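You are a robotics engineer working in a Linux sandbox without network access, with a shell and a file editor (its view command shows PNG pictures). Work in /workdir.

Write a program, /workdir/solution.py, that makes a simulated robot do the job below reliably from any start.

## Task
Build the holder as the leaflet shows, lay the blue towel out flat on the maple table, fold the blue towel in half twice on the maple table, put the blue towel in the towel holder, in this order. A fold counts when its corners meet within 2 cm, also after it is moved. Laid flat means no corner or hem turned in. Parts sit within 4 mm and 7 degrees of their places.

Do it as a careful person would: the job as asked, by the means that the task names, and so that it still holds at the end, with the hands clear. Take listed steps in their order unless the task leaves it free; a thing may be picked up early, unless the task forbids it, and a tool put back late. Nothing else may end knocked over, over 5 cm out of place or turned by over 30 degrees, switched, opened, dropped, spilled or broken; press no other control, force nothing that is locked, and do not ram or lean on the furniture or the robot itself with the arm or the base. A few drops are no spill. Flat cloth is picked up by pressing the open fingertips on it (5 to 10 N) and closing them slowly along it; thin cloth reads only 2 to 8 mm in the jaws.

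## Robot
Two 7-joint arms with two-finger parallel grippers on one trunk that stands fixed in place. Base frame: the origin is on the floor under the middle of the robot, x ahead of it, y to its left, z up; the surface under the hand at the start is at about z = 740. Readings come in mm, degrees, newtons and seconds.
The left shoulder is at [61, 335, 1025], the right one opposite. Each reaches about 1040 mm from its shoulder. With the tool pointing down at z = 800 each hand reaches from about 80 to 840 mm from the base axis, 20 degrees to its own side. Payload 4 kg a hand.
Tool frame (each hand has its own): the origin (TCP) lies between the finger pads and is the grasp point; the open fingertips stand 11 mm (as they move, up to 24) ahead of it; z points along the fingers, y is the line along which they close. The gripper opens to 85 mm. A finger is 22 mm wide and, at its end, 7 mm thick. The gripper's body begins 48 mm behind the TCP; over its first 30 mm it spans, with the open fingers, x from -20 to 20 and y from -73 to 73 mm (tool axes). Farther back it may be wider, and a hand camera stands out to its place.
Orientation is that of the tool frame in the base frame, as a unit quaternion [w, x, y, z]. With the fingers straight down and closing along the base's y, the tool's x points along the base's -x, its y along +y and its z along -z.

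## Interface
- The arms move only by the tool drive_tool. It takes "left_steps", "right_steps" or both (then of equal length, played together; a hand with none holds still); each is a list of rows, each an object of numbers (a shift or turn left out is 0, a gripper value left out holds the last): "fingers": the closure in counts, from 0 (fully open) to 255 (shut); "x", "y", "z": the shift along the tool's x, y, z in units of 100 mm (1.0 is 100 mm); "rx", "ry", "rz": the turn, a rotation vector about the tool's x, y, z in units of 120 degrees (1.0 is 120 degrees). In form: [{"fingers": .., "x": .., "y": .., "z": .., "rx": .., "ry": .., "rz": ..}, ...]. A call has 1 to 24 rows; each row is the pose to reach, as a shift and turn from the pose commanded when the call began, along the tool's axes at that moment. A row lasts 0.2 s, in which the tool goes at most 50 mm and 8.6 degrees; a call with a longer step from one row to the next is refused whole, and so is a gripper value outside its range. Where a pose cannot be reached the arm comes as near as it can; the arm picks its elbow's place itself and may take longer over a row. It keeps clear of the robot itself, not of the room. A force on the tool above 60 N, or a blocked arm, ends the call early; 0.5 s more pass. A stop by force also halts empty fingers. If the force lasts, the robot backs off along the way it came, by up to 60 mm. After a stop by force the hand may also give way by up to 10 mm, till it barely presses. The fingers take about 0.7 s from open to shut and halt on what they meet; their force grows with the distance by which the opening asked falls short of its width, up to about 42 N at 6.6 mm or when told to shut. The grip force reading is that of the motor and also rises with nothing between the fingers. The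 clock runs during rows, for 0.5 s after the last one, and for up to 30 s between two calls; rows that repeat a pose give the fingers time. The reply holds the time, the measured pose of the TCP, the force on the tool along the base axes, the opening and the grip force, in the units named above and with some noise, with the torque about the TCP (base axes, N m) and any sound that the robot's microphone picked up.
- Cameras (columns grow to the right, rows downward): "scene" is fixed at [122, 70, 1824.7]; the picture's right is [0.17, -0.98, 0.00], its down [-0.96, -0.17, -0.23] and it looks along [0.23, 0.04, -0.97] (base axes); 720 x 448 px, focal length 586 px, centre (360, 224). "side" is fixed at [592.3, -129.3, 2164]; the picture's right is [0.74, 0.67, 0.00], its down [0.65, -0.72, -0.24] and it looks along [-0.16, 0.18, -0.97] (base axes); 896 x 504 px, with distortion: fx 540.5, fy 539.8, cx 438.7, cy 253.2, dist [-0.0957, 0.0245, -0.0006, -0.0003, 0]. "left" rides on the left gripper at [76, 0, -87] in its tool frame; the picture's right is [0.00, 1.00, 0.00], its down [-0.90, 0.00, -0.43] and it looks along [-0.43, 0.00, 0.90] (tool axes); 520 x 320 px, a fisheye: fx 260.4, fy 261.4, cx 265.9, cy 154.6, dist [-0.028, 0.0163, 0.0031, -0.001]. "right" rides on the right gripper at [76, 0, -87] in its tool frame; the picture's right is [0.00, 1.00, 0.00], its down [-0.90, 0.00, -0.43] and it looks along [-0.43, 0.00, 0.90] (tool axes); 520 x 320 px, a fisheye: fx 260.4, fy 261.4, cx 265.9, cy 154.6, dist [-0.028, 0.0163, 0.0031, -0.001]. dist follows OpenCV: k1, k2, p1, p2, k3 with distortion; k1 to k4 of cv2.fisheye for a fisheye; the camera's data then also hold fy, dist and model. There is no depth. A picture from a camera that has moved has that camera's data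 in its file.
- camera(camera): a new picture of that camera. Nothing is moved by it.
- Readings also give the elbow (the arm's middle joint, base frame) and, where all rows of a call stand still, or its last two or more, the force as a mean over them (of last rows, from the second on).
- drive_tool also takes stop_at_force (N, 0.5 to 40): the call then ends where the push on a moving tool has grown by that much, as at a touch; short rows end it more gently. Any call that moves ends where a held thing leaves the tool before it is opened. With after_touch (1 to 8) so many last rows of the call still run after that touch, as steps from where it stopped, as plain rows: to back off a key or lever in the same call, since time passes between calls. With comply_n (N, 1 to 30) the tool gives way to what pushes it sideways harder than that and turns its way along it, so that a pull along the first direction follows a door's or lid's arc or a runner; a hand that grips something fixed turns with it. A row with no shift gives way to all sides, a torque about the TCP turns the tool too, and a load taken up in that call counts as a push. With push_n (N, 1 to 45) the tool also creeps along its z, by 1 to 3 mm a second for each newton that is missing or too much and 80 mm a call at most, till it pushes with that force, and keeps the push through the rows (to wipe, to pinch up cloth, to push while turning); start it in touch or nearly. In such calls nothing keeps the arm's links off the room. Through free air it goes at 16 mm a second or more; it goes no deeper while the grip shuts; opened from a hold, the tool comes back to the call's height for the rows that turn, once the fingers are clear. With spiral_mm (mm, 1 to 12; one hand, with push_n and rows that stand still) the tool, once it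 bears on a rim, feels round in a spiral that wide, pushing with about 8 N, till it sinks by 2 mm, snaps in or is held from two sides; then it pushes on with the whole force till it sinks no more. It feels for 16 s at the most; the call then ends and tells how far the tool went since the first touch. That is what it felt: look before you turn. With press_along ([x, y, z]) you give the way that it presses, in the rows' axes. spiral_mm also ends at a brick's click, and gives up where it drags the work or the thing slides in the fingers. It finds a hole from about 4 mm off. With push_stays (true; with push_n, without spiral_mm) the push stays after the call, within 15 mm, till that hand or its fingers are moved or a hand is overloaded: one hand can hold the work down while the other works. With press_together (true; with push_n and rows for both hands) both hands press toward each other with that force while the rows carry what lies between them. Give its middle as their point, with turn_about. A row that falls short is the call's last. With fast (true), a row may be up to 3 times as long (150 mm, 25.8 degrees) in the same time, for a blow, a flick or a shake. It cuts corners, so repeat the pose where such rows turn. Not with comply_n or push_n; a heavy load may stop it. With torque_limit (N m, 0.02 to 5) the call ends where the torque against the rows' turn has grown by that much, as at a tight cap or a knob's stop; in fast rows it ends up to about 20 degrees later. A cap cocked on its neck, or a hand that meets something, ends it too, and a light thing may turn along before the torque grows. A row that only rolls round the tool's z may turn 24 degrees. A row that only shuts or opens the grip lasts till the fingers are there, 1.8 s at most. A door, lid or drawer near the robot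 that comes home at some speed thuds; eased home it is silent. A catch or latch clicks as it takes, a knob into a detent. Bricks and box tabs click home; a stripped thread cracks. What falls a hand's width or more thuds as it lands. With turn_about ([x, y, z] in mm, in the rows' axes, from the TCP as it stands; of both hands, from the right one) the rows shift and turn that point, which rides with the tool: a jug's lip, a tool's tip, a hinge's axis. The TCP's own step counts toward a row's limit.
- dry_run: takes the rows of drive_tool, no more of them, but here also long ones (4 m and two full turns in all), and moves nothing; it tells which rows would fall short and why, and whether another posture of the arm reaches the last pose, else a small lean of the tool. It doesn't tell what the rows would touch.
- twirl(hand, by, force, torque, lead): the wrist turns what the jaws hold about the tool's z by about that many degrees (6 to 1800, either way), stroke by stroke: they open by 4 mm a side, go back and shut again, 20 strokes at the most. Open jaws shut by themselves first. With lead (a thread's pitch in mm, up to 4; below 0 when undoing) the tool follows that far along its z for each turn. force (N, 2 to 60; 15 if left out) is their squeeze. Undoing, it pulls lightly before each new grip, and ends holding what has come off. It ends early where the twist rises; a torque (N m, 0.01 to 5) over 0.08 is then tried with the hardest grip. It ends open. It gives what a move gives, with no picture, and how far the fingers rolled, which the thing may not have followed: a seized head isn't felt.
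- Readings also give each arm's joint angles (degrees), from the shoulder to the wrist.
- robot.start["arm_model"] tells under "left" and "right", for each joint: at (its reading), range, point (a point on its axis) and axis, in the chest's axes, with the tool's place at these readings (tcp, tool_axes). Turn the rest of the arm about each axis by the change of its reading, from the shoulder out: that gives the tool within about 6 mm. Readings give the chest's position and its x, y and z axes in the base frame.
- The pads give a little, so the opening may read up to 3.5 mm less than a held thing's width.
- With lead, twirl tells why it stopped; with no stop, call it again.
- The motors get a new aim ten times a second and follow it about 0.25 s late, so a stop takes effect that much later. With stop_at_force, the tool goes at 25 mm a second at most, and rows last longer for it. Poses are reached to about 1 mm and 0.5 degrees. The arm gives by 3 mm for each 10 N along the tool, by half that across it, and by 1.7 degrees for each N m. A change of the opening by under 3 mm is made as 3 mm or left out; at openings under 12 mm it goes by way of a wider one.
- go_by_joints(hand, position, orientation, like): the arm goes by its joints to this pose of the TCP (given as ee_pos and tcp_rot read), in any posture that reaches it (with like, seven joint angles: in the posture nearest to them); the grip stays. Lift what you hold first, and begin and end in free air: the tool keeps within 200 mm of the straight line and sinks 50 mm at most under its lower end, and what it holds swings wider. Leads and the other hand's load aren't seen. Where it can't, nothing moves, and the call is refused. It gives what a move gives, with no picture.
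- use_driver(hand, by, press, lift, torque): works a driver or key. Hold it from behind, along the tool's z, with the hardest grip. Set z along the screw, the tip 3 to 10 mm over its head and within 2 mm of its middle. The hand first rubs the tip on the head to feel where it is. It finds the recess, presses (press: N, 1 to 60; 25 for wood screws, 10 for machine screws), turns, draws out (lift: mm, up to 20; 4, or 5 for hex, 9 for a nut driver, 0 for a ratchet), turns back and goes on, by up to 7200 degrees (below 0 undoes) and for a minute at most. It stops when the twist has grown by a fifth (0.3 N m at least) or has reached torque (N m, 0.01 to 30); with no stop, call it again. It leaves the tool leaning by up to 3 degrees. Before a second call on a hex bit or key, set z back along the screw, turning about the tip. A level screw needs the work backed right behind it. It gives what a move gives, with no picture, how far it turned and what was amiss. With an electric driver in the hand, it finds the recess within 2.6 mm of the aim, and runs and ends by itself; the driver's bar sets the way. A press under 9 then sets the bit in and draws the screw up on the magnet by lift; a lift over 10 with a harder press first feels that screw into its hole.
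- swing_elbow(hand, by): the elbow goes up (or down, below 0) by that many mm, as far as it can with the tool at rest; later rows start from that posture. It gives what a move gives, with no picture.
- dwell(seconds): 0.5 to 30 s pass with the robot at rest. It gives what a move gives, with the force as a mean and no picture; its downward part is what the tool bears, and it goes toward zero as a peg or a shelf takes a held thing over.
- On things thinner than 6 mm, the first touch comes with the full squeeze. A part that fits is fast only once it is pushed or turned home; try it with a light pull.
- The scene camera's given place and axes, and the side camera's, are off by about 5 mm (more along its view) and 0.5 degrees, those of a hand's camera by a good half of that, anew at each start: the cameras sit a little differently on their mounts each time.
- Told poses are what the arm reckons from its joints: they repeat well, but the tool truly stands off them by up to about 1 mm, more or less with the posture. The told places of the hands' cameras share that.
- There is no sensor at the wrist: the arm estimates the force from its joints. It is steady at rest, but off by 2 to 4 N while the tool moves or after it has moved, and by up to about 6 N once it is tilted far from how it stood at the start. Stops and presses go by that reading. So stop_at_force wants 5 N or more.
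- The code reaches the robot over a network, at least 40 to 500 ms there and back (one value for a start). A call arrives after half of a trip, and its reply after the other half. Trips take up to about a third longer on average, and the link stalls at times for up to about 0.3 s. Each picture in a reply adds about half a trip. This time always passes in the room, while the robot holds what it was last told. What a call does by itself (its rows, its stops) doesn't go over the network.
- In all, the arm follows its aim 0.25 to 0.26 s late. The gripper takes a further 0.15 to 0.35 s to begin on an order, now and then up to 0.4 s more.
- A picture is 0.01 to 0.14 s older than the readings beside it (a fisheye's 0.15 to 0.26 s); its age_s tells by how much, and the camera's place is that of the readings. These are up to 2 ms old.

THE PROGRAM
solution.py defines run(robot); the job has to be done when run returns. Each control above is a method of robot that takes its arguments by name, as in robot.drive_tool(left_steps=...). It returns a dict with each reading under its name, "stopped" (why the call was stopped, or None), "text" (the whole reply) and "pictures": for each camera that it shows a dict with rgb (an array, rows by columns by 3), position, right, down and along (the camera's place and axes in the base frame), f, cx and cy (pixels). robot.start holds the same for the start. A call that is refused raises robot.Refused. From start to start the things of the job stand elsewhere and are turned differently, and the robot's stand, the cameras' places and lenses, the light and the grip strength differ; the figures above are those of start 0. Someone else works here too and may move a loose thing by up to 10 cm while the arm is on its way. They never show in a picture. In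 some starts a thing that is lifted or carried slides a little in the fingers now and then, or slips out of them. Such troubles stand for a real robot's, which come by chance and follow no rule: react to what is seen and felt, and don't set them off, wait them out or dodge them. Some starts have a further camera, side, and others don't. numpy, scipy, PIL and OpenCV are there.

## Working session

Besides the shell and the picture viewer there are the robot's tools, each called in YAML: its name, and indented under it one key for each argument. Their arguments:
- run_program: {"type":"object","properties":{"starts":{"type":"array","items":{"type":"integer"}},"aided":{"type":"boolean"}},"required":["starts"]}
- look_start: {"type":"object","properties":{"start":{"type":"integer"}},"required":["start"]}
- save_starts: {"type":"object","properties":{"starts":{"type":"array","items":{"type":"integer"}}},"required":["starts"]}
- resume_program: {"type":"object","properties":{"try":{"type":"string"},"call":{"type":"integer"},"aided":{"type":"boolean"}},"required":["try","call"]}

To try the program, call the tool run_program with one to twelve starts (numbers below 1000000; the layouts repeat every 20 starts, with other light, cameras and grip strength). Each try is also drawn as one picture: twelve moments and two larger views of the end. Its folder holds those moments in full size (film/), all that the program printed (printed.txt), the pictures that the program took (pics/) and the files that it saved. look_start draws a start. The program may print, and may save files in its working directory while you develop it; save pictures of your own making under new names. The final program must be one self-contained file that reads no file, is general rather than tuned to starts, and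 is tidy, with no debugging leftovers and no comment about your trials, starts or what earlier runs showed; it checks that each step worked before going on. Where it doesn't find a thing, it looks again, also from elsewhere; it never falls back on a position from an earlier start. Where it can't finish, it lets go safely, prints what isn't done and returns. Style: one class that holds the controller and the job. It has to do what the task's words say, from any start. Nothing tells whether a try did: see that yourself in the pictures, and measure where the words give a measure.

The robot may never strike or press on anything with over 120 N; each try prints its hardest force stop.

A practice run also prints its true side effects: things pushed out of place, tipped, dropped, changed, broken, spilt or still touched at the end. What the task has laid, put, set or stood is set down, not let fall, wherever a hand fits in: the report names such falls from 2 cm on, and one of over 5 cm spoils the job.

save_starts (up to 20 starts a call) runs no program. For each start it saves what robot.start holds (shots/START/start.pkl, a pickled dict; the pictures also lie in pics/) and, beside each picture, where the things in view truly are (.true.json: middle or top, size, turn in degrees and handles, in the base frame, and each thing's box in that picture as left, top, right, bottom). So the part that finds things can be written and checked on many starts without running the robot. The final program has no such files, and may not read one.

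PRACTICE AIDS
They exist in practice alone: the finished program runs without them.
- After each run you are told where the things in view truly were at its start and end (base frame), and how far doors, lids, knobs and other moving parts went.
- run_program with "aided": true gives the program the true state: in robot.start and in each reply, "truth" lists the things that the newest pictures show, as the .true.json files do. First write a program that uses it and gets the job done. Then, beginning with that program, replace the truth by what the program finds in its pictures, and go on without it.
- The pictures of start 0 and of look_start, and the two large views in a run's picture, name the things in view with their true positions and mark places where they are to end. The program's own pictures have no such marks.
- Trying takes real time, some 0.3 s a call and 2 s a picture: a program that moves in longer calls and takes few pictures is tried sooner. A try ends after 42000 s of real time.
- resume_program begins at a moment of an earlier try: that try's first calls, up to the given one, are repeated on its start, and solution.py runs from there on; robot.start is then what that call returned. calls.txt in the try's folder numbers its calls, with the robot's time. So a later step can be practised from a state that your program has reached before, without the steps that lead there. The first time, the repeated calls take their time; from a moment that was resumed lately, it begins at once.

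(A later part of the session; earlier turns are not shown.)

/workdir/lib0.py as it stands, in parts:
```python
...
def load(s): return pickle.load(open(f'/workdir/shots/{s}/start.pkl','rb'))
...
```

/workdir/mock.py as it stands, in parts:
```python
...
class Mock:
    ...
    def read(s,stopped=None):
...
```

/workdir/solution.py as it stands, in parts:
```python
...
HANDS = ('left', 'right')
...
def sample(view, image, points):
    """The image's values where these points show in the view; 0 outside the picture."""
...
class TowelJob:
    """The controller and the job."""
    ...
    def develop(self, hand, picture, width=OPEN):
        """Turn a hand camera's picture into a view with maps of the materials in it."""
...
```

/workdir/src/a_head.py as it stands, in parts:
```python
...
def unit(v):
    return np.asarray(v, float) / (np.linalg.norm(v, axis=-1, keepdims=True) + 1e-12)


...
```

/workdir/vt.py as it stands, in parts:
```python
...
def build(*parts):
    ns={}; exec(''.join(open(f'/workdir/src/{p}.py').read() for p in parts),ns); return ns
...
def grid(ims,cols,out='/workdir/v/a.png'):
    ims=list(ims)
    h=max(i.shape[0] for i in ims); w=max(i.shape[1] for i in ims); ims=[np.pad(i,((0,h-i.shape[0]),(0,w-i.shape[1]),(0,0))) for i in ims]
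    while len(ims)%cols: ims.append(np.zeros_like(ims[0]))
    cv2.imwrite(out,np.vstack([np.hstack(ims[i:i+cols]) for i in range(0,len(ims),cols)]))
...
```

```bash
cd /workdir && for r in 018 020 021 022; do echo == $r; grep -v "press\|shut" runs/${r}_start0/printed.txt | cut -c1-200 | tail -14; done; for f in e17.py e18.py ; do echo "== $f"; cat $f; done; python - <<'E'
from vt import *
ims=[]
for f in ['runs/017_start0/p004_left_.pkl','runs/018_start0/p002_left_.pkl','runs/018_start0/p003_left_.pkl','runs/018_start0/p006_left_.pkl','runs/019_start0/p003_left_.pkl','runs/019_start0/p006_right_.pkl']:
    ims.append(pickle.load(open(f,'rb'))['rgb'][...,::-1])
grid(ims,3)
E
```

```text
== 018
   towel {'top_z': 750.0, 'own_corners': [[565.0, -52.0, 741.0], [296.0, -37.0, 741.0], [301.0, 348.0, 750.0], [569.0, 343.0, 741.0]], 'lies_open': 0.98}
[432.58326764 151.40101406 739.65007195] 89.24151495081624 365.16565545235284
up t 96.5 (55)  l: [435.3, 333.8, 888.3] F[0.0, -0.1, -1.0] w2.2 r: [430.1, -32.7, 888.8] F[0.1, 0.7, -0.7] w2.2
   towel {'top_z': 907.0, 'own_corners': [[273.0, -51.0, 769.0], [260.0, -38.0, 773.0], [241.0, 345.0, 776.0], [259.0, 341.0, 767.0]], 'lies_open': 0.14}
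   towel {'top_z': 856.0, 'own_corners': [[303.0, -52.0, 741.0], [299.0, -41.0, 741.0], [292.0, 347.0, 743.0], [300.0, 346.0, 741.0]], 'lies_open': 0.28}
laid t 105.0 (114)  l: [449.7, 333.1, 749.3] F[-2.7, 0.8, 1.3] w2.2 r: [450.1, -32.4, 750.0] F[0.3, 0.9, 0.7] w2.2
   towel {'top_z': 766.0, 'own_corners': [[335.0, -53.0, 741.0], [333.0, -41.0, 742.0], [333.0, 347.0, 751.0], [335.0, 346.0, 741.0]], 'lies_open': 0.49}
open t 106.8 (126)  l: [449.5, 332.9, 750.1] F[-2.3, 0.9, 0.3] w30.3 r: [450.3, -32.9, 749.5] F[0.5, 1.0, -0.1] w30.3
   towel {'top_z': 758.0, 'own_corners': [[335.0, -53.0, 741.0], [333.0, -41.0, 742.0], [333.0, 347.0, 751.0], [334.0, 346.0, 741.0]], 'lies_open': 0.51}
== 020
minus hang max 33.0 mean [336.0, 301.0, 770.0] [[-9, -1, -9], [0, 0, 0], [-4, 31, -1], [-1, 17, -7]] top 964.0 (29)
minus max 30.0 mean [319.0, 223.0, 744.0] [[0, 20, 0], [0, 0, 0], [5, 27, 12], [3, 25, 0]] top 780.0 (93)
minus t 138.2 (93)  r: [398.8, 54.6, 758.8] F[1.2, -0.3, 1.5] w3.0
long hang max 32.0 mean [322.0, -32.0, 775.0] [[-26, -2, -4], [0, 0, 0], [-18, 27, 1], [-16, 16, -4]] top 967.0 (147)
long max 20.0 mean [320.0, 119.0, 742.0] [[-18, 2, -4], [0, 0, 0], [-11, 14, -4], [2, 4, -3]] top 776.0 (213)
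long t 150.4 (213)  r: [402.4, 284.3, 757.4] F[0.6, -1.2, 0.9] w3.0
roll hang max 29.0 mean [321.0, 2.0, 775.0] [[-18, 2, -3], [0, 0, 0], [-12, 25, 7], [-9, 15, 0]] top 963.0 (268)
roll max 32.0 mean [318.0, 90.0, 741.0] [[-14, 3, -1], [0, 0, 0], [-14, 29, -1], [1, 11, -1]] top 776.0 (322)
roll t 162.2 (322)  r: [401.6, 244.3, 763.8] F[1.8, -1.8, -1.7] w3.0
roll2 hang max 54.0 mean [331.0, 4.0, 772.0] [[-18, 27, -7], [0, 0, 0], [-5, 54, -4], [-13, 45, -5]] top 964.0 (369)
   SHORT right 20 3 [78.5, 73.2, 44.9, 35.5, -22.9, 86.4, -52.0] ['right hand out of reach, approached as far as the arm can: row 10 (row 10: the arm would meet the other arm; short by 21.0 mm and 3.0
roll2 max 26.0 mean [330.0, 62.0, 742.0] [[-13, 3, -1], [0, 0, 0], [-15, 21, -2], [-10, 14, -1]] top 792.0 (417)
roll2 t 173.5 (417)  r: [401.7, 227.4, 776.7] F[0.8, -0.9, 0.0] w3.0
== 021
   towel {'top_z': 750.0, 'own_corners': [[565.0, -52.0, 741.0], [296.0, -37.0, 741.0], [301.0, 348.0, 750.0], [569.0, 343.0, 741.0]], 'lies_open': 0.98}
[434.64716555 150.15107848 739.55014395] -2.603709677477309 244.25053441308418
up t 94.5 (77)  l: [555.0, 145.7, 941.9] F[-0.6, 0.0, -1.1] w2.2 r: [311.5, 154.9, 943.2] F[1.5, 0.9, -1.4] w2.2
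hang max 275.0 mean [408.0, -18.0, 762.0] [[261, -8, -8], [0, 0, 0], [-13, 18, 0], [253, -8, -10]] top 955.0 (109)
brush max 285.0 mean [405.0, 56.0, 741.0] [[272, -11, 0], [0, 0, 0], [-12, 13, 0], [261, 1, 0]] top 909.0 (139)
laid t 103.2 (165)  l: [531.0, 264.5, 752.1] F[0.2, -1.4, 0.8] w2.2 r: [288.9, 263.8, 751.5] F[1.5, 0.0, 1.1] w2.2
open t 104.8 (178)  l: [531.6, 265.2, 752.6] F[-0.3, -0.1, -0.4] w30.3 r: [288.0, 265.3, 751.6] F[2.2, 0.4, 0.2] w30.3
   towel {'top_z': 769.0, 'own_corners': [[548.0, 84.0, 742.0], [274.0, 91.0, 741.0], [261.0, 106.0, 741.0], [536.0, 93.0, 741.0]], 'lies_open': 0.51}
== 022
start [[565, -52, 741], [296, -37, 741], [301, 348, 750], [569, 343, 741]] long 395 385 short 269 268 diag 479 468 top 750.0 0.98
tug t 87.8 (43)  l: [312.2, 340.4, 741.6] F[-0.3, -6.4, 8.7] w0.0 r: [309.3, -28.9, 741.3] F[-0.6, 4.0, 6.5] w0.0
held [[563, -49, 741], [296, -45, 741], [298, 355, 741], [573, 342, 741]] long 391 400 short 267 275 diag 483 476 top 747.0 0.99
after near hem [[566, -50, 741], [295, -46, 741], [296, 344, 748], [570, 342, 741]] long 392 390 short 271 274 diag 478 476 top 748.0 0.99
tug t 96.4 (105)  l: [565.8, 334.1, 741.7] F[-1.4, -2.3, 6.7] w0.0 r: [301.9, -35.6, 741.3] F[1.7, 4.1, 7.2] w0.0
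held [[568, -48, 741], [291, -51, 741], [301, 343, 748], [577, 350, 741]] long 398 394 short 277 276 diag 474 493 top 748.0 1.0
after diagonal [[567, -47, 741], [292, -48, 741], [301, 341, 748], [575, 348, 741]] long 395 389 short 275 274 diag 470 487 top 748.0 1.0
== e17.py
def run(robot):
    b = Cloth1(robot)
    C=b.shape('start'); m=C.mean(0); ins=lambda p: p+unit(m-p)*20
    b.tug(ins(C[2]),ins(C[1]),12); C=b.shape('after near hem'); m=C.mean(0)
    b.tug(ins(C[3]),ins(C[1]),12); C=b.shape('after diagonal')
    b.go({'right':pose([300,-200,900],-180)})
    b.go({'left':pose([330,470,830],-90,0)},widths={'left':85})
    b.go({'left':pose([330,400,830],-90,45)}); b.snap('left')
== e18.py
def run(robot):
    b = Motion(robot)
    T={t['name']:t for t in robot.start['truth'] if 'centre' in t}
    H=np.array(T['towel holder']['centre']); K=np.array(T['slat board']['centre'])
    b.go({'left':pose([330,400,1000],-180,-20),'right':pose([330,-200,1000],-180,-20)}); b.snap('left','s'); b.snap('right','s')
    for yaw in (-270,-180,-90):
        b.go({'left':pose([*K[:2],930],yaw),'right':pose([*H[:2],890],yaw)},turn=8.4,hold=2); b.snap('left','k'); b.snap('right','h')
    b.go({'left':pose([K[0],K[1]-40,900],-180,-25),'right':pose([H[0],H[1]-90,860],-180,-25)},hold=2); b.snap('left','k'); b.snap('right','h')
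    b.go({'left':pose([380,200,930],-180),'right':pose([350,-520,950],-180)},hold=2)
    for yaw,dy in ((-180,99),(-270,40)):
        b.go({'left':pose([H[0],H[1]+dy,880],yaw,-20)},hold=2); b.snap('left','h')
    b.say('end')
```

View /workdir/v/a.png

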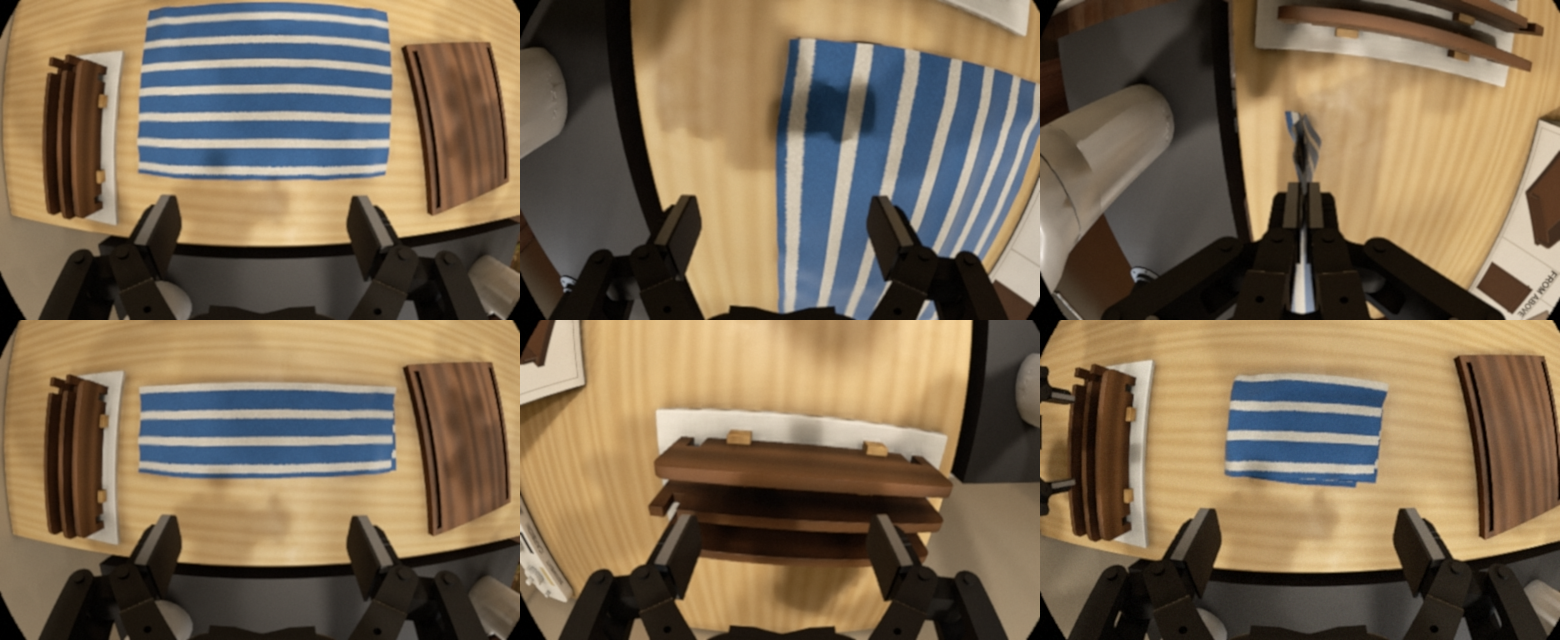

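```bash
cd /workdir && for f in e8.py e9.py e10.py e11.py; do echo "== $f"; cat $f; done; python - <<'E'
from vt import *
ns=build('a_head','b_move','c_see'); globals().update(ns)
ims=[]
fs=sorted(glob.glob('runs/01[2-6]_start0/p*left*.pkl')+glob.glob('runs/01[2-6]_start0/p*right*.pkl'))
print(fs)
for f in fs[:9]:
    ims.append(pickle.load(open(f,'rb'))['rgb'][...,::-1])
grid(ims,3)
E
```

```text
== e8.py
def run(robot):
    b = Cloth(robot)
    g=150
    assert b.carry([410,-50,1135],180,g,20,step=25,ease=True,hold=4); b.say('start'); b.snap('side'); b.tw()
    assert b.carry([410,335,755],180,g,12,step=26); b.say('laid'); b.snap('side'); b.tw()
    b.unpinch(HANDS,54,{'left':(-1,0),'right':(1,0)})
    b.look()
== e9.py
def run(robot):
    b = Cloth(robot)
    b.snap('side'); C=b.tw()
    a,c=C[3,:2],C[0,:2]   # left, right
    w=40
    u=unit(a-c); n=np.array([-u[1],u[0]])  # inward (-x)
    ga=a-u*(w/2+9)+n*12; gc=c+u*(w/2+9)+n*12
    b.pinch({'left':b.grasp_pose('left',ga,n),'right':b.grasp_pose('right',gc,n)},w)
    cen,ang,g=b.pair(); print(cen,ang,g)
    b.carry([cen[0]-100,cen[1],900],ang,g,step=25); b.say('up')
    b.carry([240,150,1050],90,g,step=25,ease=True); b.say('up')
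    g=b.stretch(400); b.snap('side'); b.tw()
    b.carry([240,150,1035],90,g-8,step=25,hold=4)
    b.carry([505,150,755],90,g-8,step=22); b.say('laid'); b.snap('side'); b.tw()
    b.unpinch(HANDS,w,{'left':(0,1),'right':(0,-1)})
    b.look()
== e10.py
def run(robot):
    b = Cloth1(robot)
    b.snap('side'); C=b.tw()
    a,c=C[3,:2],C[0,:2]   # left, right
    w=48
    u=unit(a-c); n=np.array([-u[1],u[0]])  # inward (-x)
    ga=a-u*(w/2+9)+n*12; gc=c+u*(w/2+9)+n*12
    b.pinch({'left':b.grasp_pose('left',ga,n),'right':b.grasp_pose('right',gc,n)},w,slide={'left':-u,'right':u})
    cen,ang,g=b.pair(); print(cen,ang,g)
    b.carry([cen[0]-100,cen[1],900],ang,g,step=25); b.say('up')
    assert min(b.width(h) for h in HANDS)>1
    b.carry([210,150,1050],90,g,step=25,ease=True,hold=5); b.say('up')
    b.snap('side'); b.tw()
    b.carry([210,150,1010],90,g,step=25); b.snap('side'); b.tw()
    b.carry([470,150,775],90,g,step=22); b.say('laid'); b.snap('side'); b.tw()
    b.carry([525,150,755],90,g,step=15); b.say('laid'); b.snap('side'); b.tw()
    b.unpinch(HANDS,w,{'left':(0,1),'right':(0,-1)})
    b.look()
== e11.py
def run(robot):
    b = Cloth1(robot)
    b.snap('left'); b.snap('right'); b.tw()
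    q={h:b.at[h].copy() for h in HANDS}
    b.go({h:q[h]+[190,0,0,0,0,0] for h in HANDS},step=25,ease=True,hold=5); b.snap('left'); b.snap('right'); b.tw()
    b.go({h:q[h]+[190,0,0,0,-60,0] for h in HANDS},step=25,ease=True,hold=5); b.snap('left'); b.snap('side'); b.tw()
    b.go({h:q[h]+[190,0,0,0,0,0] for h in HANDS},step=25,ease=True,hold=5); b.snap('left'); b.snap('right'); b.tw()
['runs/012_start0/p003_left_.pkl', 'runs/013_start0/p004_left_.pkl', 'runs/014_start0/p006_left_.pkl', 'runs/015_start0/p006_left_.pkl', 'runs/016_start0/p001_left_.pkl', 'runs/016_start0/p002_right_.pkl', 'runs/016_start0/p003_left_.pkl', 'runs/016_start0/p004_right_.pkl', 'runs/016_start0/p005_left_.pkl', 'runs/016_start0/p007_left_.pkl', 'runs/016_start0/p008_right_.pkl']
```

View /workdir/v/a.png

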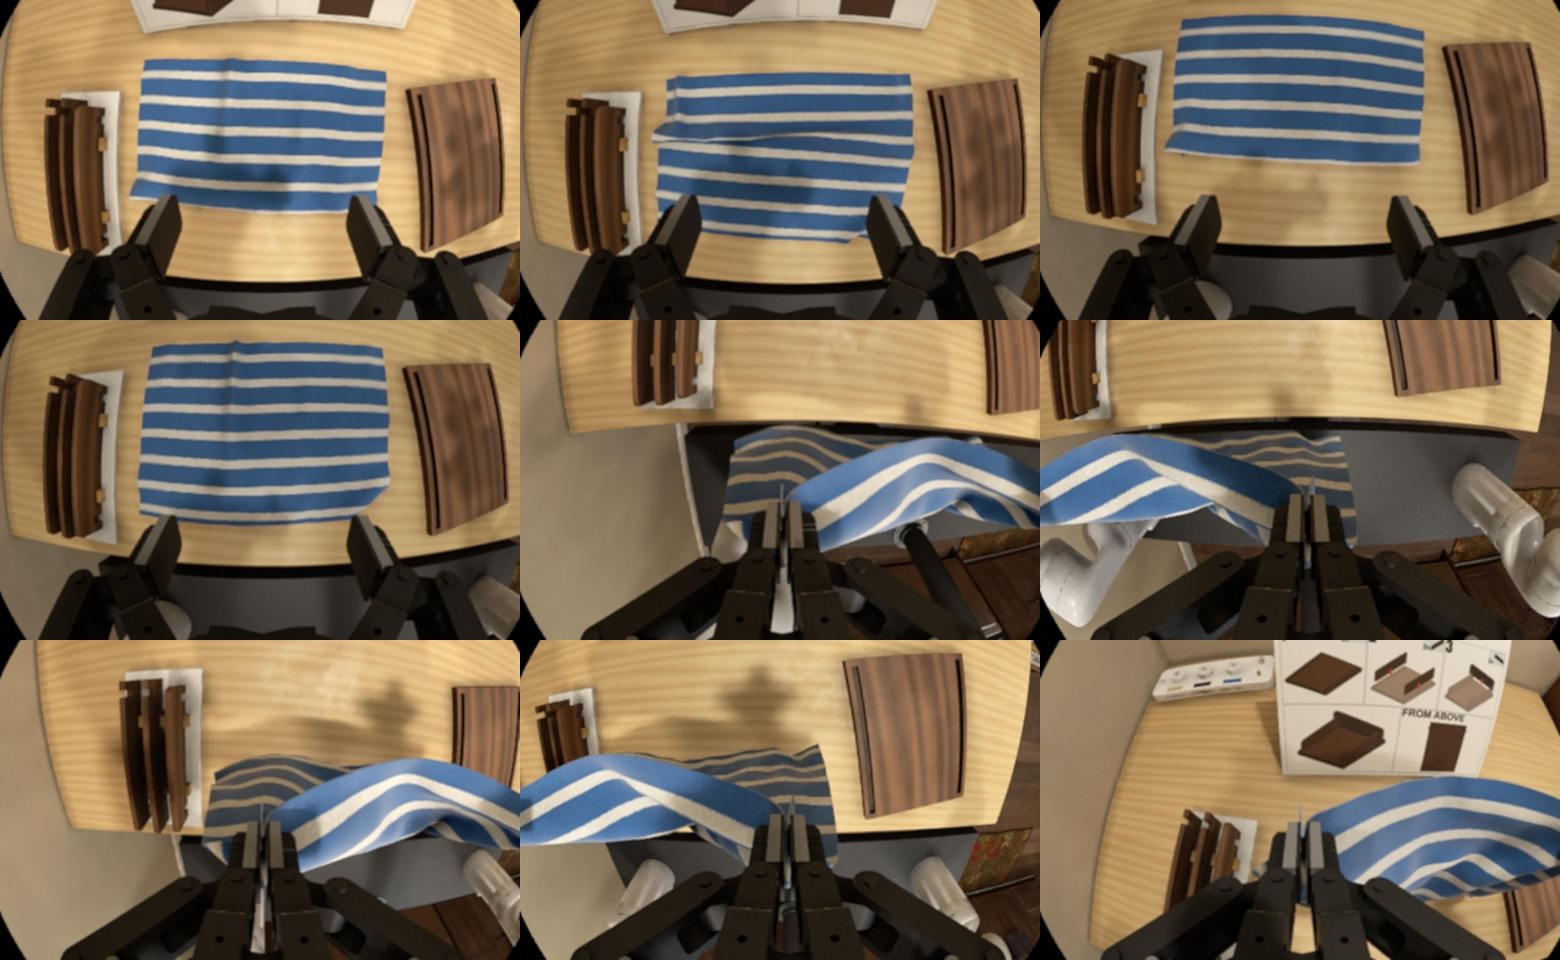

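```bash
cd /workdir && for f in e6.py e7.py; do echo "== $f"; cat $f; done; for r in 009 010 011 012; do echo == $r; grep -v "press\|shut" runs/${r}_start0/printed.txt | cut -c1-170 | tail -8; done; ls runs/033_start22/*.pkl | head -70 | tr '\n' ' ' | sed 's/runs.033_start22.//g'
```

```text
== e6.py
def run(robot):
    b = Base(robot); print(b.ang)
    b.move(left=([400,245,1170],-250),right=([400,50,1170],(-90,-60,0)),step=10); b.say('a'); b.snap('scene'); b.tw()
    b.move(left=([560,235,1150],(-250,0,0)),right=([560,40,1150],(-90,-60,0)),step=25); b.say('a'); b.snap('scene'); b.tw()
    b.move(left=([400,235,950],),right=([400,40,950],(-90,-40,0)),step=25); b.say('a'); b.snap('scene'); b.tw()
    b.move(left=([300,235,850],(-250,0,20)),right=([300,40,850],(-90,-20,-20)),step=25); b.say('a')
    b.move(left=([200,235,790],(-250,0,30)),right=([200,40,790],(-90,-10,-30)),step=25); b.say('a'); b.snap('side'); b.tw()
    b.grip(HANDS,[120])
    b.move(left=([200,235,860],),right=([200,40,860],)); b.say('a')
    b.move(left=([400,450,1000],-180),right=([420,-250,1000],-90)); b.say('a')
    b.snap('scene');b.snap('side'); b.tw()
    b.move(left=([400,140,1000],(-180,-20),0)); b.say('a')
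    b.snap('left')
== e7.py
def run(robot):
    b = Base(robot)
    b.move(left=([400,450,1000],-180),right=([420,0,900],-90))
    h='right'
    hem=lambda x: 25+(534-x)*21/391
    for tag,x,d,yaw,w in [('along70',490,14,-90,70),('along45',400,14,-90,45),('perp60',330,38,-180,60),('perpoff',440,12,-180,60)]:
        y=hem(x)+d
        b.pin({h:(x,y,yaw)},w); b.snap(h,tag)
        p=b.pos(h)
        b.move(right=(p+[0,0,50],),step=25); b.say(tag,[h]); b.snap(h,tag); b.tw()
        b.move(right=(p+[0,0,1],),step=25)
        b.follow({h:[(p+[0,0,1+ext(v)-24],b.ang[h],255*(1-v/85)) for v in np.linspace(0,w,7)[1:]]}); b.say('  open',[h])
        b.move(right=(p+[0,0,70],)); b.snap(h,tag); b.tw()
== 009
   towel {'top_z': 803.0, 'own_corners': [[556.0, 5.0, 741.0], [552.0, 186.0, 743.0], [198.0, 104.0, 767.0], [276.0, -10.0, 741.0]], 'lies_open': 0.63}
  open t 112.8 (293)  r: [331.1, 75.0, 760.5] F[-0.4, 0.8, -0.4] w60.3
   towel {'top_z': 765.0, 'own_corners': [[556.0, 6.0, 741.0], [552.0, 186.0, 743.0], [195.0, 108.0, 763.0], [252.0, -27.0, 741.0]], 'lies_open': 0.68}
   SHORT right 6.558963332722636 0.229182812475579 [64.2, 47.8, 34.9, 87.6, -31.3, 54.7, -19.9] ['left_grip_width: 45.5', 'left_finger_force: 0.0', 'right_grip_width: 1.9
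perpoff t 128.0 (375)  r: [440.4, 41.1, 810.9] F[0.1, 0.0, -0.1] w1.9
   towel {'top_z': 798.0, 'own_corners': [[514.0, -32.0, 741.0], [558.0, 138.0, 743.0], [194.0, 113.0, 763.0], [253.0, -43.0, 741.0]], 'lies_open': 0.63}
  open t 132.2 (401)  r: [441.2, 44.6, 762.9] F[0.5, -0.2, -0.2] w60.7
   towel {'top_z': 763.0, 'own_corners': [[525.0, -35.0, 741.0], [559.0, 140.0, 743.0], [195.0, 113.0, 763.0], [253.0, -43.0, 741.0]], 'lies_open': 0.66}
== 010
up t 26.6 (126)  l: [330.4, 219.5, 1169.6] F[-1.4, 0.0, -0.5] w13.3 r: [470.6, 220.5, 1169.2] F[1.0, -1.1, -1.2] w2.2
stretch 152 t 28.1 (136) stopped in row 4 (le l: [323.7, 220.1, 1169.7] F[0.9, -1.0, -0.9] w13.3 r: [475.8, 221.5, 1171.7] F[-0.5, -0.5, -1.6] w2.2
   towel {'top_z': 1198.0, 'own_corners': [[502.0, 205.0, 813.0], [342.0, 223.0, 833.0], [313.0, 222.0, 1170.0], [490.0, 235.0, 1161.0]], 'lies_open': 0.11}
start t 31.7 (160)  l: [336.2, 370.0, 1169.4] F[-0.6, -0.3, -0.6] w13.3 r: [484.5, 369.3, 1168.5] F[0.7, -1.6, -0.2] w2.2
   towel {'top_z': 1198.0, 'own_corners': [[498.0, 349.0, 800.0], [343.0, 374.0, 833.0], [325.0, 372.0, 1170.0], [500.0, 386.0, 1166.0]], 'lies_open': 0.1}
laid t 37.4 (196)  l: [334.2, -31.2, 750.1] F[0.7, 1.2, -0.2] w13.3 r: [484.7, -31.0, 750.8] F[0.7, -1.1, 1.5] w2.2
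   towel {'top_z': 778.0, 'own_corners': [[516.0, 274.0, 745.0], [345.0, 243.0, 743.0], [323.0, -29.0, 751.0], [504.0, -24.0, 742.0]], 'lies_open': 0.62}
   towel {'top_z': 771.0, 'own_corners': [[516.0, 274.0, 745.0], [345.0, 243.0, 743.0], [326.0, -32.0, 741.0], [512.0, 7.0, 742.0]], 'lies_open': 0.64}
== 011
   SHORT left 50 0 [-87.5, -31.1, -92.9, 65.5, -33.1, 109.4, -159.4] ['left hand out of reach, approached as far as the arm can: row 10 (row 10: the arm would meet the ot
   SHORT right 47 3 [45.0, 34.6, 21.0, 35.2, -12.5, 108.2, 36.8] ['left hand out of reach, approached as far as the arm can: row 10 (row 10: the arm would meet the other 
start t 38.1 (65)  l: [319.1, 10.2, 1148.8] F[0.7, -1.4, -2.3] w11.1 r: [495.6, 7.5, 1150.3] F[0.3, 0.1, 0.0] w2.2
   towel {'top_z': 1166.0, 'own_corners': [[573.0, -36.0, 811.0], [351.0, -10.0, 778.0], [308.0, 12.0, 1150.0], [509.0, 16.0, 1135.0]], 'lies_open': 0.15}
laid t 43.7 (96) stopped in row 22 (l l: [321.2, 399.3, 776.4] F[-3.0, -5.5, 11.8] w11.1 r: [494.5, 404.6, 760.9] F[1.0, -0.6, -0.5] w2.2
   towel {'top_z': 788.0, 'own_corners': [[571.0, 99.0, 741.0], [333.0, 48.0, 741.0], [311.0, 401.0, 777.0], [513.0, 415.0, 755.0]], 'lies_open': 0.72}
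  open t 48.9 (133)  l: [322.8, 401.1, 772.9] F[0.2, -1.4, 0.7] w54.4 r: [522.7, 405.5, 756.9] F[-1.9, -3.5, 2.8] w54.8
   towel {'top_z': 786.0, 'own_corners': [[571.0, 99.0, 741.0], [330.0, 50.0, 741.0], [305.0, 416.0, 754.0], [528.0, 413.0, 741.0]], 'lies_open': 0.77}
== 012
start t 31.0 (29)  l: [335.9, -49.1, 1135.8] F[0.6, 0.8, -1.1] w13.3 r: [485.5, -49.8, 1134.1] F[0.1, -0.6, -1.1] w2.2
   towel {'top_z': 1162.0, 'own_corners': [[515.0, -75.0, 778.0], [338.0, -35.0, 805.0], [325.0, -48.0, 1136.0], [497.0, -35.0, 1121.0]], 'lies_open': 0.11}
laid t 36.4 (65)  l: [332.9, 333.8, 753.9] F[0.6, -0.7, 0.7] w13.3 r: [483.9, 337.1, 756.3] F[-0.8, -0.2, -0.5] w2.2
   towel {'top_z': 781.0, 'own_corners': [[529.0, -37.0, 741.0], [358.0, -4.0, 741.0], [322.0, 335.0, 755.0], [498.0, 349.0, 744.0]], 'lies_open': 0.71}
  open t 41.4 (100)  l: [310.1, 333.6, 742.9] F[1.9, -2.1, 4.4] w54.0 r: [512.7, 338.0, 741.2] F[0.2, -0.6, 3.4] w54.4
   towel {'top_z': 767.0, 'own_corners': [[529.0, -37.0, 741.0], [358.0, -4.0, 741.0], [325.0, 343.0, 741.0], [548.0, 342.0, 741.0]], 'lies_open': 0.78}
p001_right_findbase.pkl p002_right_findbase.pkl p003_right_calibrate.pkl p004_right_calibrate.pkl p005_right_calibrate.pkl p006_right_calibrate.pkl p007_left_findbase.pkl p008_left_calibrate.pkl p009_left_calibrate.pkl p010_left_calibrate.pkl p011_left_calibrate.pkl p012_left_findslat.pkl p013_left_inspect.pkl p014_left_inspect.pkl p015_left_inspect.pkl p016_left_findslat.pkl p017_left_inspect.pkl p018_left_inspect.pkl p019_left_inspect.pkl p020_left_approach.pkl p021_right_findbase.pkl p022_right_findslat.pkl p023_right_inspect.pkl p024_right_inspect.pkl p025_right_inspect.pkl p026_right_findbase.pkl p027_right_findslat.pkl p028_right_inspect.pkl p029_right_inspect.pkl p030_right_inspect.pkl p031_left_findslat.pkl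 p032_left_inspect.pkl p033_left_inspect.pkl p034_left_inspect.pkl p035_left_approach.pkl p036_left_findslat.pkl p037_left_inspect.pkl p038_left_inspect.pkl p039_left_inspect.pkl p040_left_approach.pkl 
```

```bash
cd /workdir && cat runs/010_start0/solution.py | tail -22; cat > tc.py <<'E'
from vt import *
ns=build('a_head','b_move','c_see'); globals().update(ns)
def job(run=None,st=None):
    J=TowelJob.__new__(TowelJob); J.tint={}; J.mount={h:np.zeros(6) for h in HANDS}
    try: J.mount={h:np.array(m) for h,m in eval(open(f'runs/{run:03d}_start{st}/mount.txt').read()).items()}
    except Exception: pass
    return J
def top(view,rgb,z=742,xr=(170,640),yr=(-170,450),k=1.0):
    X,Y=np.meshgrid(np.arange(xr[1],xr[0],-1/k),np.arange(yr[1],yr[0],-1/k),indexing='ij')
    return sample(view,rgb,np.dstack([X,Y,np.full(X.shape,z)]))
E
python - <<'E'
from tc import *
ims=[]
for st in (22,35):
  J=job(33,st)
  for f in sorted(glob.glob(f'runs/033_start{st}/p*.pkl')):
    c=pickle.load(open(f,'rb')); h=f.split('_')[2]; v=J.develop(h,c)
    if (v.blue>0).sum()>3500: ims.append(top(v,c['rgb'][...,::-1].copy(),750,(280,540),(-20,340),2)); print(f,(v.blue>0).sum())
grid(ims[:4],2)
E
```

```text
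    def stretch(s, limit, force=5):
        a, b = s.at['left'], s.at['right']; d = unit(a[:3] - b[:3]); e = np.array([*d, 0, 0, 0]) * (limit - np.linalg.norm(a[:3] - b[:3])) / 2
        s.go({'left': a + e, 'right': b - e}, step=4, stop_at_force=force)
        g = np.linalg.norm(s.tip('left') - s.tip('right')); s.say(f'stretch {g:.0f}'); return g
def run(robot):
    b = Cloth(robot)
    c3=np.array([470,141.]); u=heading(112); n=heading(202)
    qr=b.grasp_pose('right',c3+33*u+12*n,n); ql=pose([356,283,740],-90)
    print(qr)
    b.go({'left':ql+[0,100,200,0,0,0],'right':qr+[0,0,150,0,0,0]}); b.snap('right')
    b.pinch({'right':qr},48); b.snap('right')
    b.pinch({'left':ql},45)
    b.shift(HANDS,[0,0,60],step=25); b.say('lift'); b.snap('right'); b.tw()
    if min(b.width('left'),b.width('right'))<0.5: return
    b.lift_pair([400,200],130,140,1000,step=30); b.say('up')
    b.lift_pair([400,220],180,140,1170,step=30); b.say('up')
    g=b.stretch(300); b.snap('scene'); b.tw()
    b.lift_pair([410,370],180,g-6,1170,step=25,ease=True,hold=4); b.say('start'); b.snap('side'); b.tw()
    b.shift(HANDS,[0,-400,-420],step=26); b.say('laid'); b.snap('side'); b.tw()
    b.shift(HANDS,[0,0,0],widths={h:60 for h in HANDS})
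    b.shift(HANDS,[0,0,100])
    b.go({'left':pose([400,150,980],-180,-20),'right':pose([400,-250,1000],-150)},widths={h:85 for h in HANDS}); b.snap('left'); b.tw()
runs/033_start22/p004_right_calibrate.pkl 5174
runs/033_start22/p009_left_calibrate.pkl 4816
runs/033_start22/p020_left_approach.pkl 4625
runs/033_start22/p035_left_approach.pkl 4704
runs/033_start22/p038_left_inspect.pkl 3648
runs/033_start35/p004_right_calibrate.pkl 4385
runs/033_start35/p009_left_calibrate.pkl 4503
runs/033_start35/p025_right_approach.pkl 6411
runs/033_start35/p035_right_findslat.pkl 4237
runs/033_start35/p036_right_inspect.pkl 3849
runs/033_start35/p037_right_inspect.pkl 3861
runs/033_start35/p039_right_approach.pkl 6466
runs/033_start35/p041_left_inspect.pkl 5383
runs/033_start35/p042_left_inspect.pkl 5367
runs/033_start35/p043_left_inspect.pkl 3842
```

View /workdir/v/a.png

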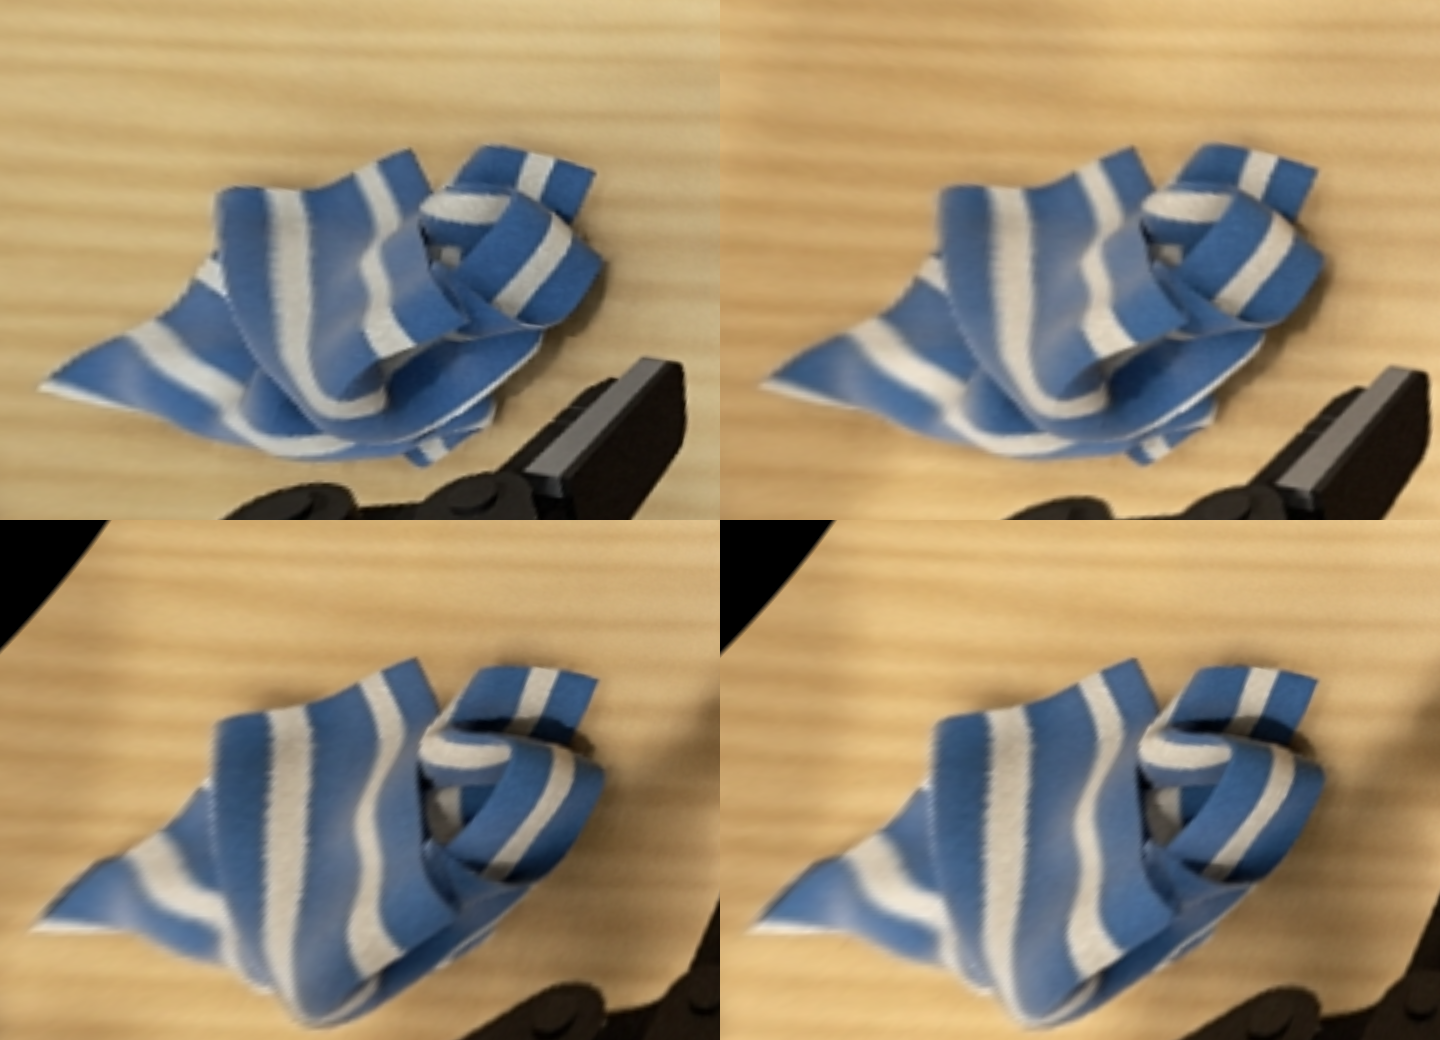

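```bash
cd /workdir && python - <<'E'
from tc import *
J=job()
c=pickle.load(open('runs/017_start0/p004_left_.pkl','rb')); v=J.develop('left',c)
C=np.array([[565,-52],[296,-37],[301,348],[569,343]],float)
rgb=c['rgb'].astype(np.float32)
r,g,b=np.moveaxis(np.log(cv2.GaussianBlur(rgb,(0,0),0.8)+4),-1,0); k=(b-g-J.tint['left'][1])-(r-g-J.tint['left'][0])
a,bb=(C[0]+C[3])/2,(C[1]+C[2])/2; u=unit(bb-a); print(np.linalg.norm(bb-a))
s=np.arange(-10,290,2.); P=a+s[:,None]*u
prof=sample(v,k.astype(np.float32),np.column_stack([P,np.full(len(P),742)]))
print(' '.join(f'{int(x)}:{y:.2f}' for x,y in zip(s,prof)))
ims=[]
for run,st,n in ((33,22,4),(33,35,25),(33,1,4),(33,54,9),(33,63,4),(33,4,9)):
    J=job(run,st); 
    for f in sorted(glob.glob(f'runs/{run:03d}_start{st}/p*.pkl')):
        c=pickle.load(open(f,'rb')); h=f.split('_')[2]
        if h not in J.tint or int(f.split('/')[-1][1:4])==n: v=J.develop(h,c)
        if int(f.split('/')[-1][1:4])==n: break
    rgb=c['rgb'].astype(np.float32); r,g,b=np.moveaxis(np.log(cv2.GaussianBlur(rgb,(0,0),0.8)+4),-1,0); k=(b-g-J.tint[h][1])-(r-g-J.tint[h][0])
    ims.append(col(np.clip((k-0.6)/0.8,-1,1)))
    m=k>0.15; print(st,np.histogram(k[(v.free>0)&(cv2.dilate((k>1).astype(np.uint8),np.ones((13,13)))>0)],np.arange(-0.2,2.3,0.1))[0])
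grid(ims,3)
E
```

```text
268.6861552071487
-10:0.00 -8:0.00 -6:0.00 -4:0.00 -2:0.00 0:0.04 2:0.21 4:0.37 6:0.67 8:0.98 10:1.16 12:1.22 14:1.23 16:1.21 18:1.14 20:0.94 22:0.71 24:0.54 26:0.44 28:0.40 30:0.40 32:0.43 34:0.52 36:0.70 38:0.95 40:1.16 42:1.24 44:1.26 46:1.26 48:1.26 50:1.26 52:1.27 54:1.27 56:1.26 58:1.17 60:0.93 62:0.65 64:0.48 66:0.40 68:0.38 70:0.40 72:0.46 74:0.60 76:0.87 78:1.13 80:1.25 82:1.27 84:1.26 86:1.25 88:1.23 90:1.22 92:1.21 94:1.19 96:1.09 98:0.80 100:0.54 102:0.41 104:0.37 106:0.37 108:0.40 110:0.50 112:0.70 114:1.02 116:1.22 118:1.27 120:1.29 122:1.30 124:1.29 126:1.29 128:1.28 130:1.28 132:1.28 134:1.22 136:0.98 138:0.64 140:0.45 142:0.38 144:0.36 146:0.38 148:0.44 150:0.61 152:0.91 154:1.19 156:1.27 158:1.29 160:1.29 162:1.29 164:1.30 166:1.30 168:1.30 170:1.29 172:1.27 174:1.14 176:0.81 178:0.54 180:0.42 182:0.37 184:0.36 186:0.39 188:0.49 190:0.75 192:1.10 194:1.27 196:1.28 198:1.28 200:1.29 202:1.29 204:1.29 206:1.29 208:1.29 210:1.27 212:1.15 214:0.83 216:0.55 218:0.42 220:0.37 222:0.36 224:0.38 226:0.44 228:0.62 230:0.96 232:1.21 234:1.27 236:1.27 238:1.27 240:1.26 242:1.26 244:1.27 246:1.26 248:1.26 250:1.24 252:1.10 254:0.80 256:0.55 258:0.43 260:0.39 262:0.38 264:0.43 266:0.54 268:0.78 270:1.01 272:0.92 274:0.56 276:0.27 278:0.11 280:0.06 282:0.05 284:0.06 286:0.05 288:0.03
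22 [247 595 200 160 160 925 706 455 448 522 657 726 723 631 838 882  89  21
  68  23   0   0   0   0]
35 [ 426  463  219  197  834 1014  525  426  411  519  785  926 1217 1297
  726  117  106   34   14    6    1    0    0    0]
1 [ 57 388 154 108 116 433 294 184 185 183 211 241 319 244 294 102  10   0
   0   0   0   0   0   0]
54 [ 278  675  323  185  209  465 1032  669  524  543  593  666  669  696
  590  719  517  366  198  121   74    4    0    0]
63 [ 38 462 191 113 150 512 562 336 271 278 374 423 441 365 422 474  26   0
   0   0   0   0   0   0]
4 [ 86 396 229 146 203 494 854 619 530 553 589 619 536 539 658 491  59  28
  37  13   1   0   0   0]
```

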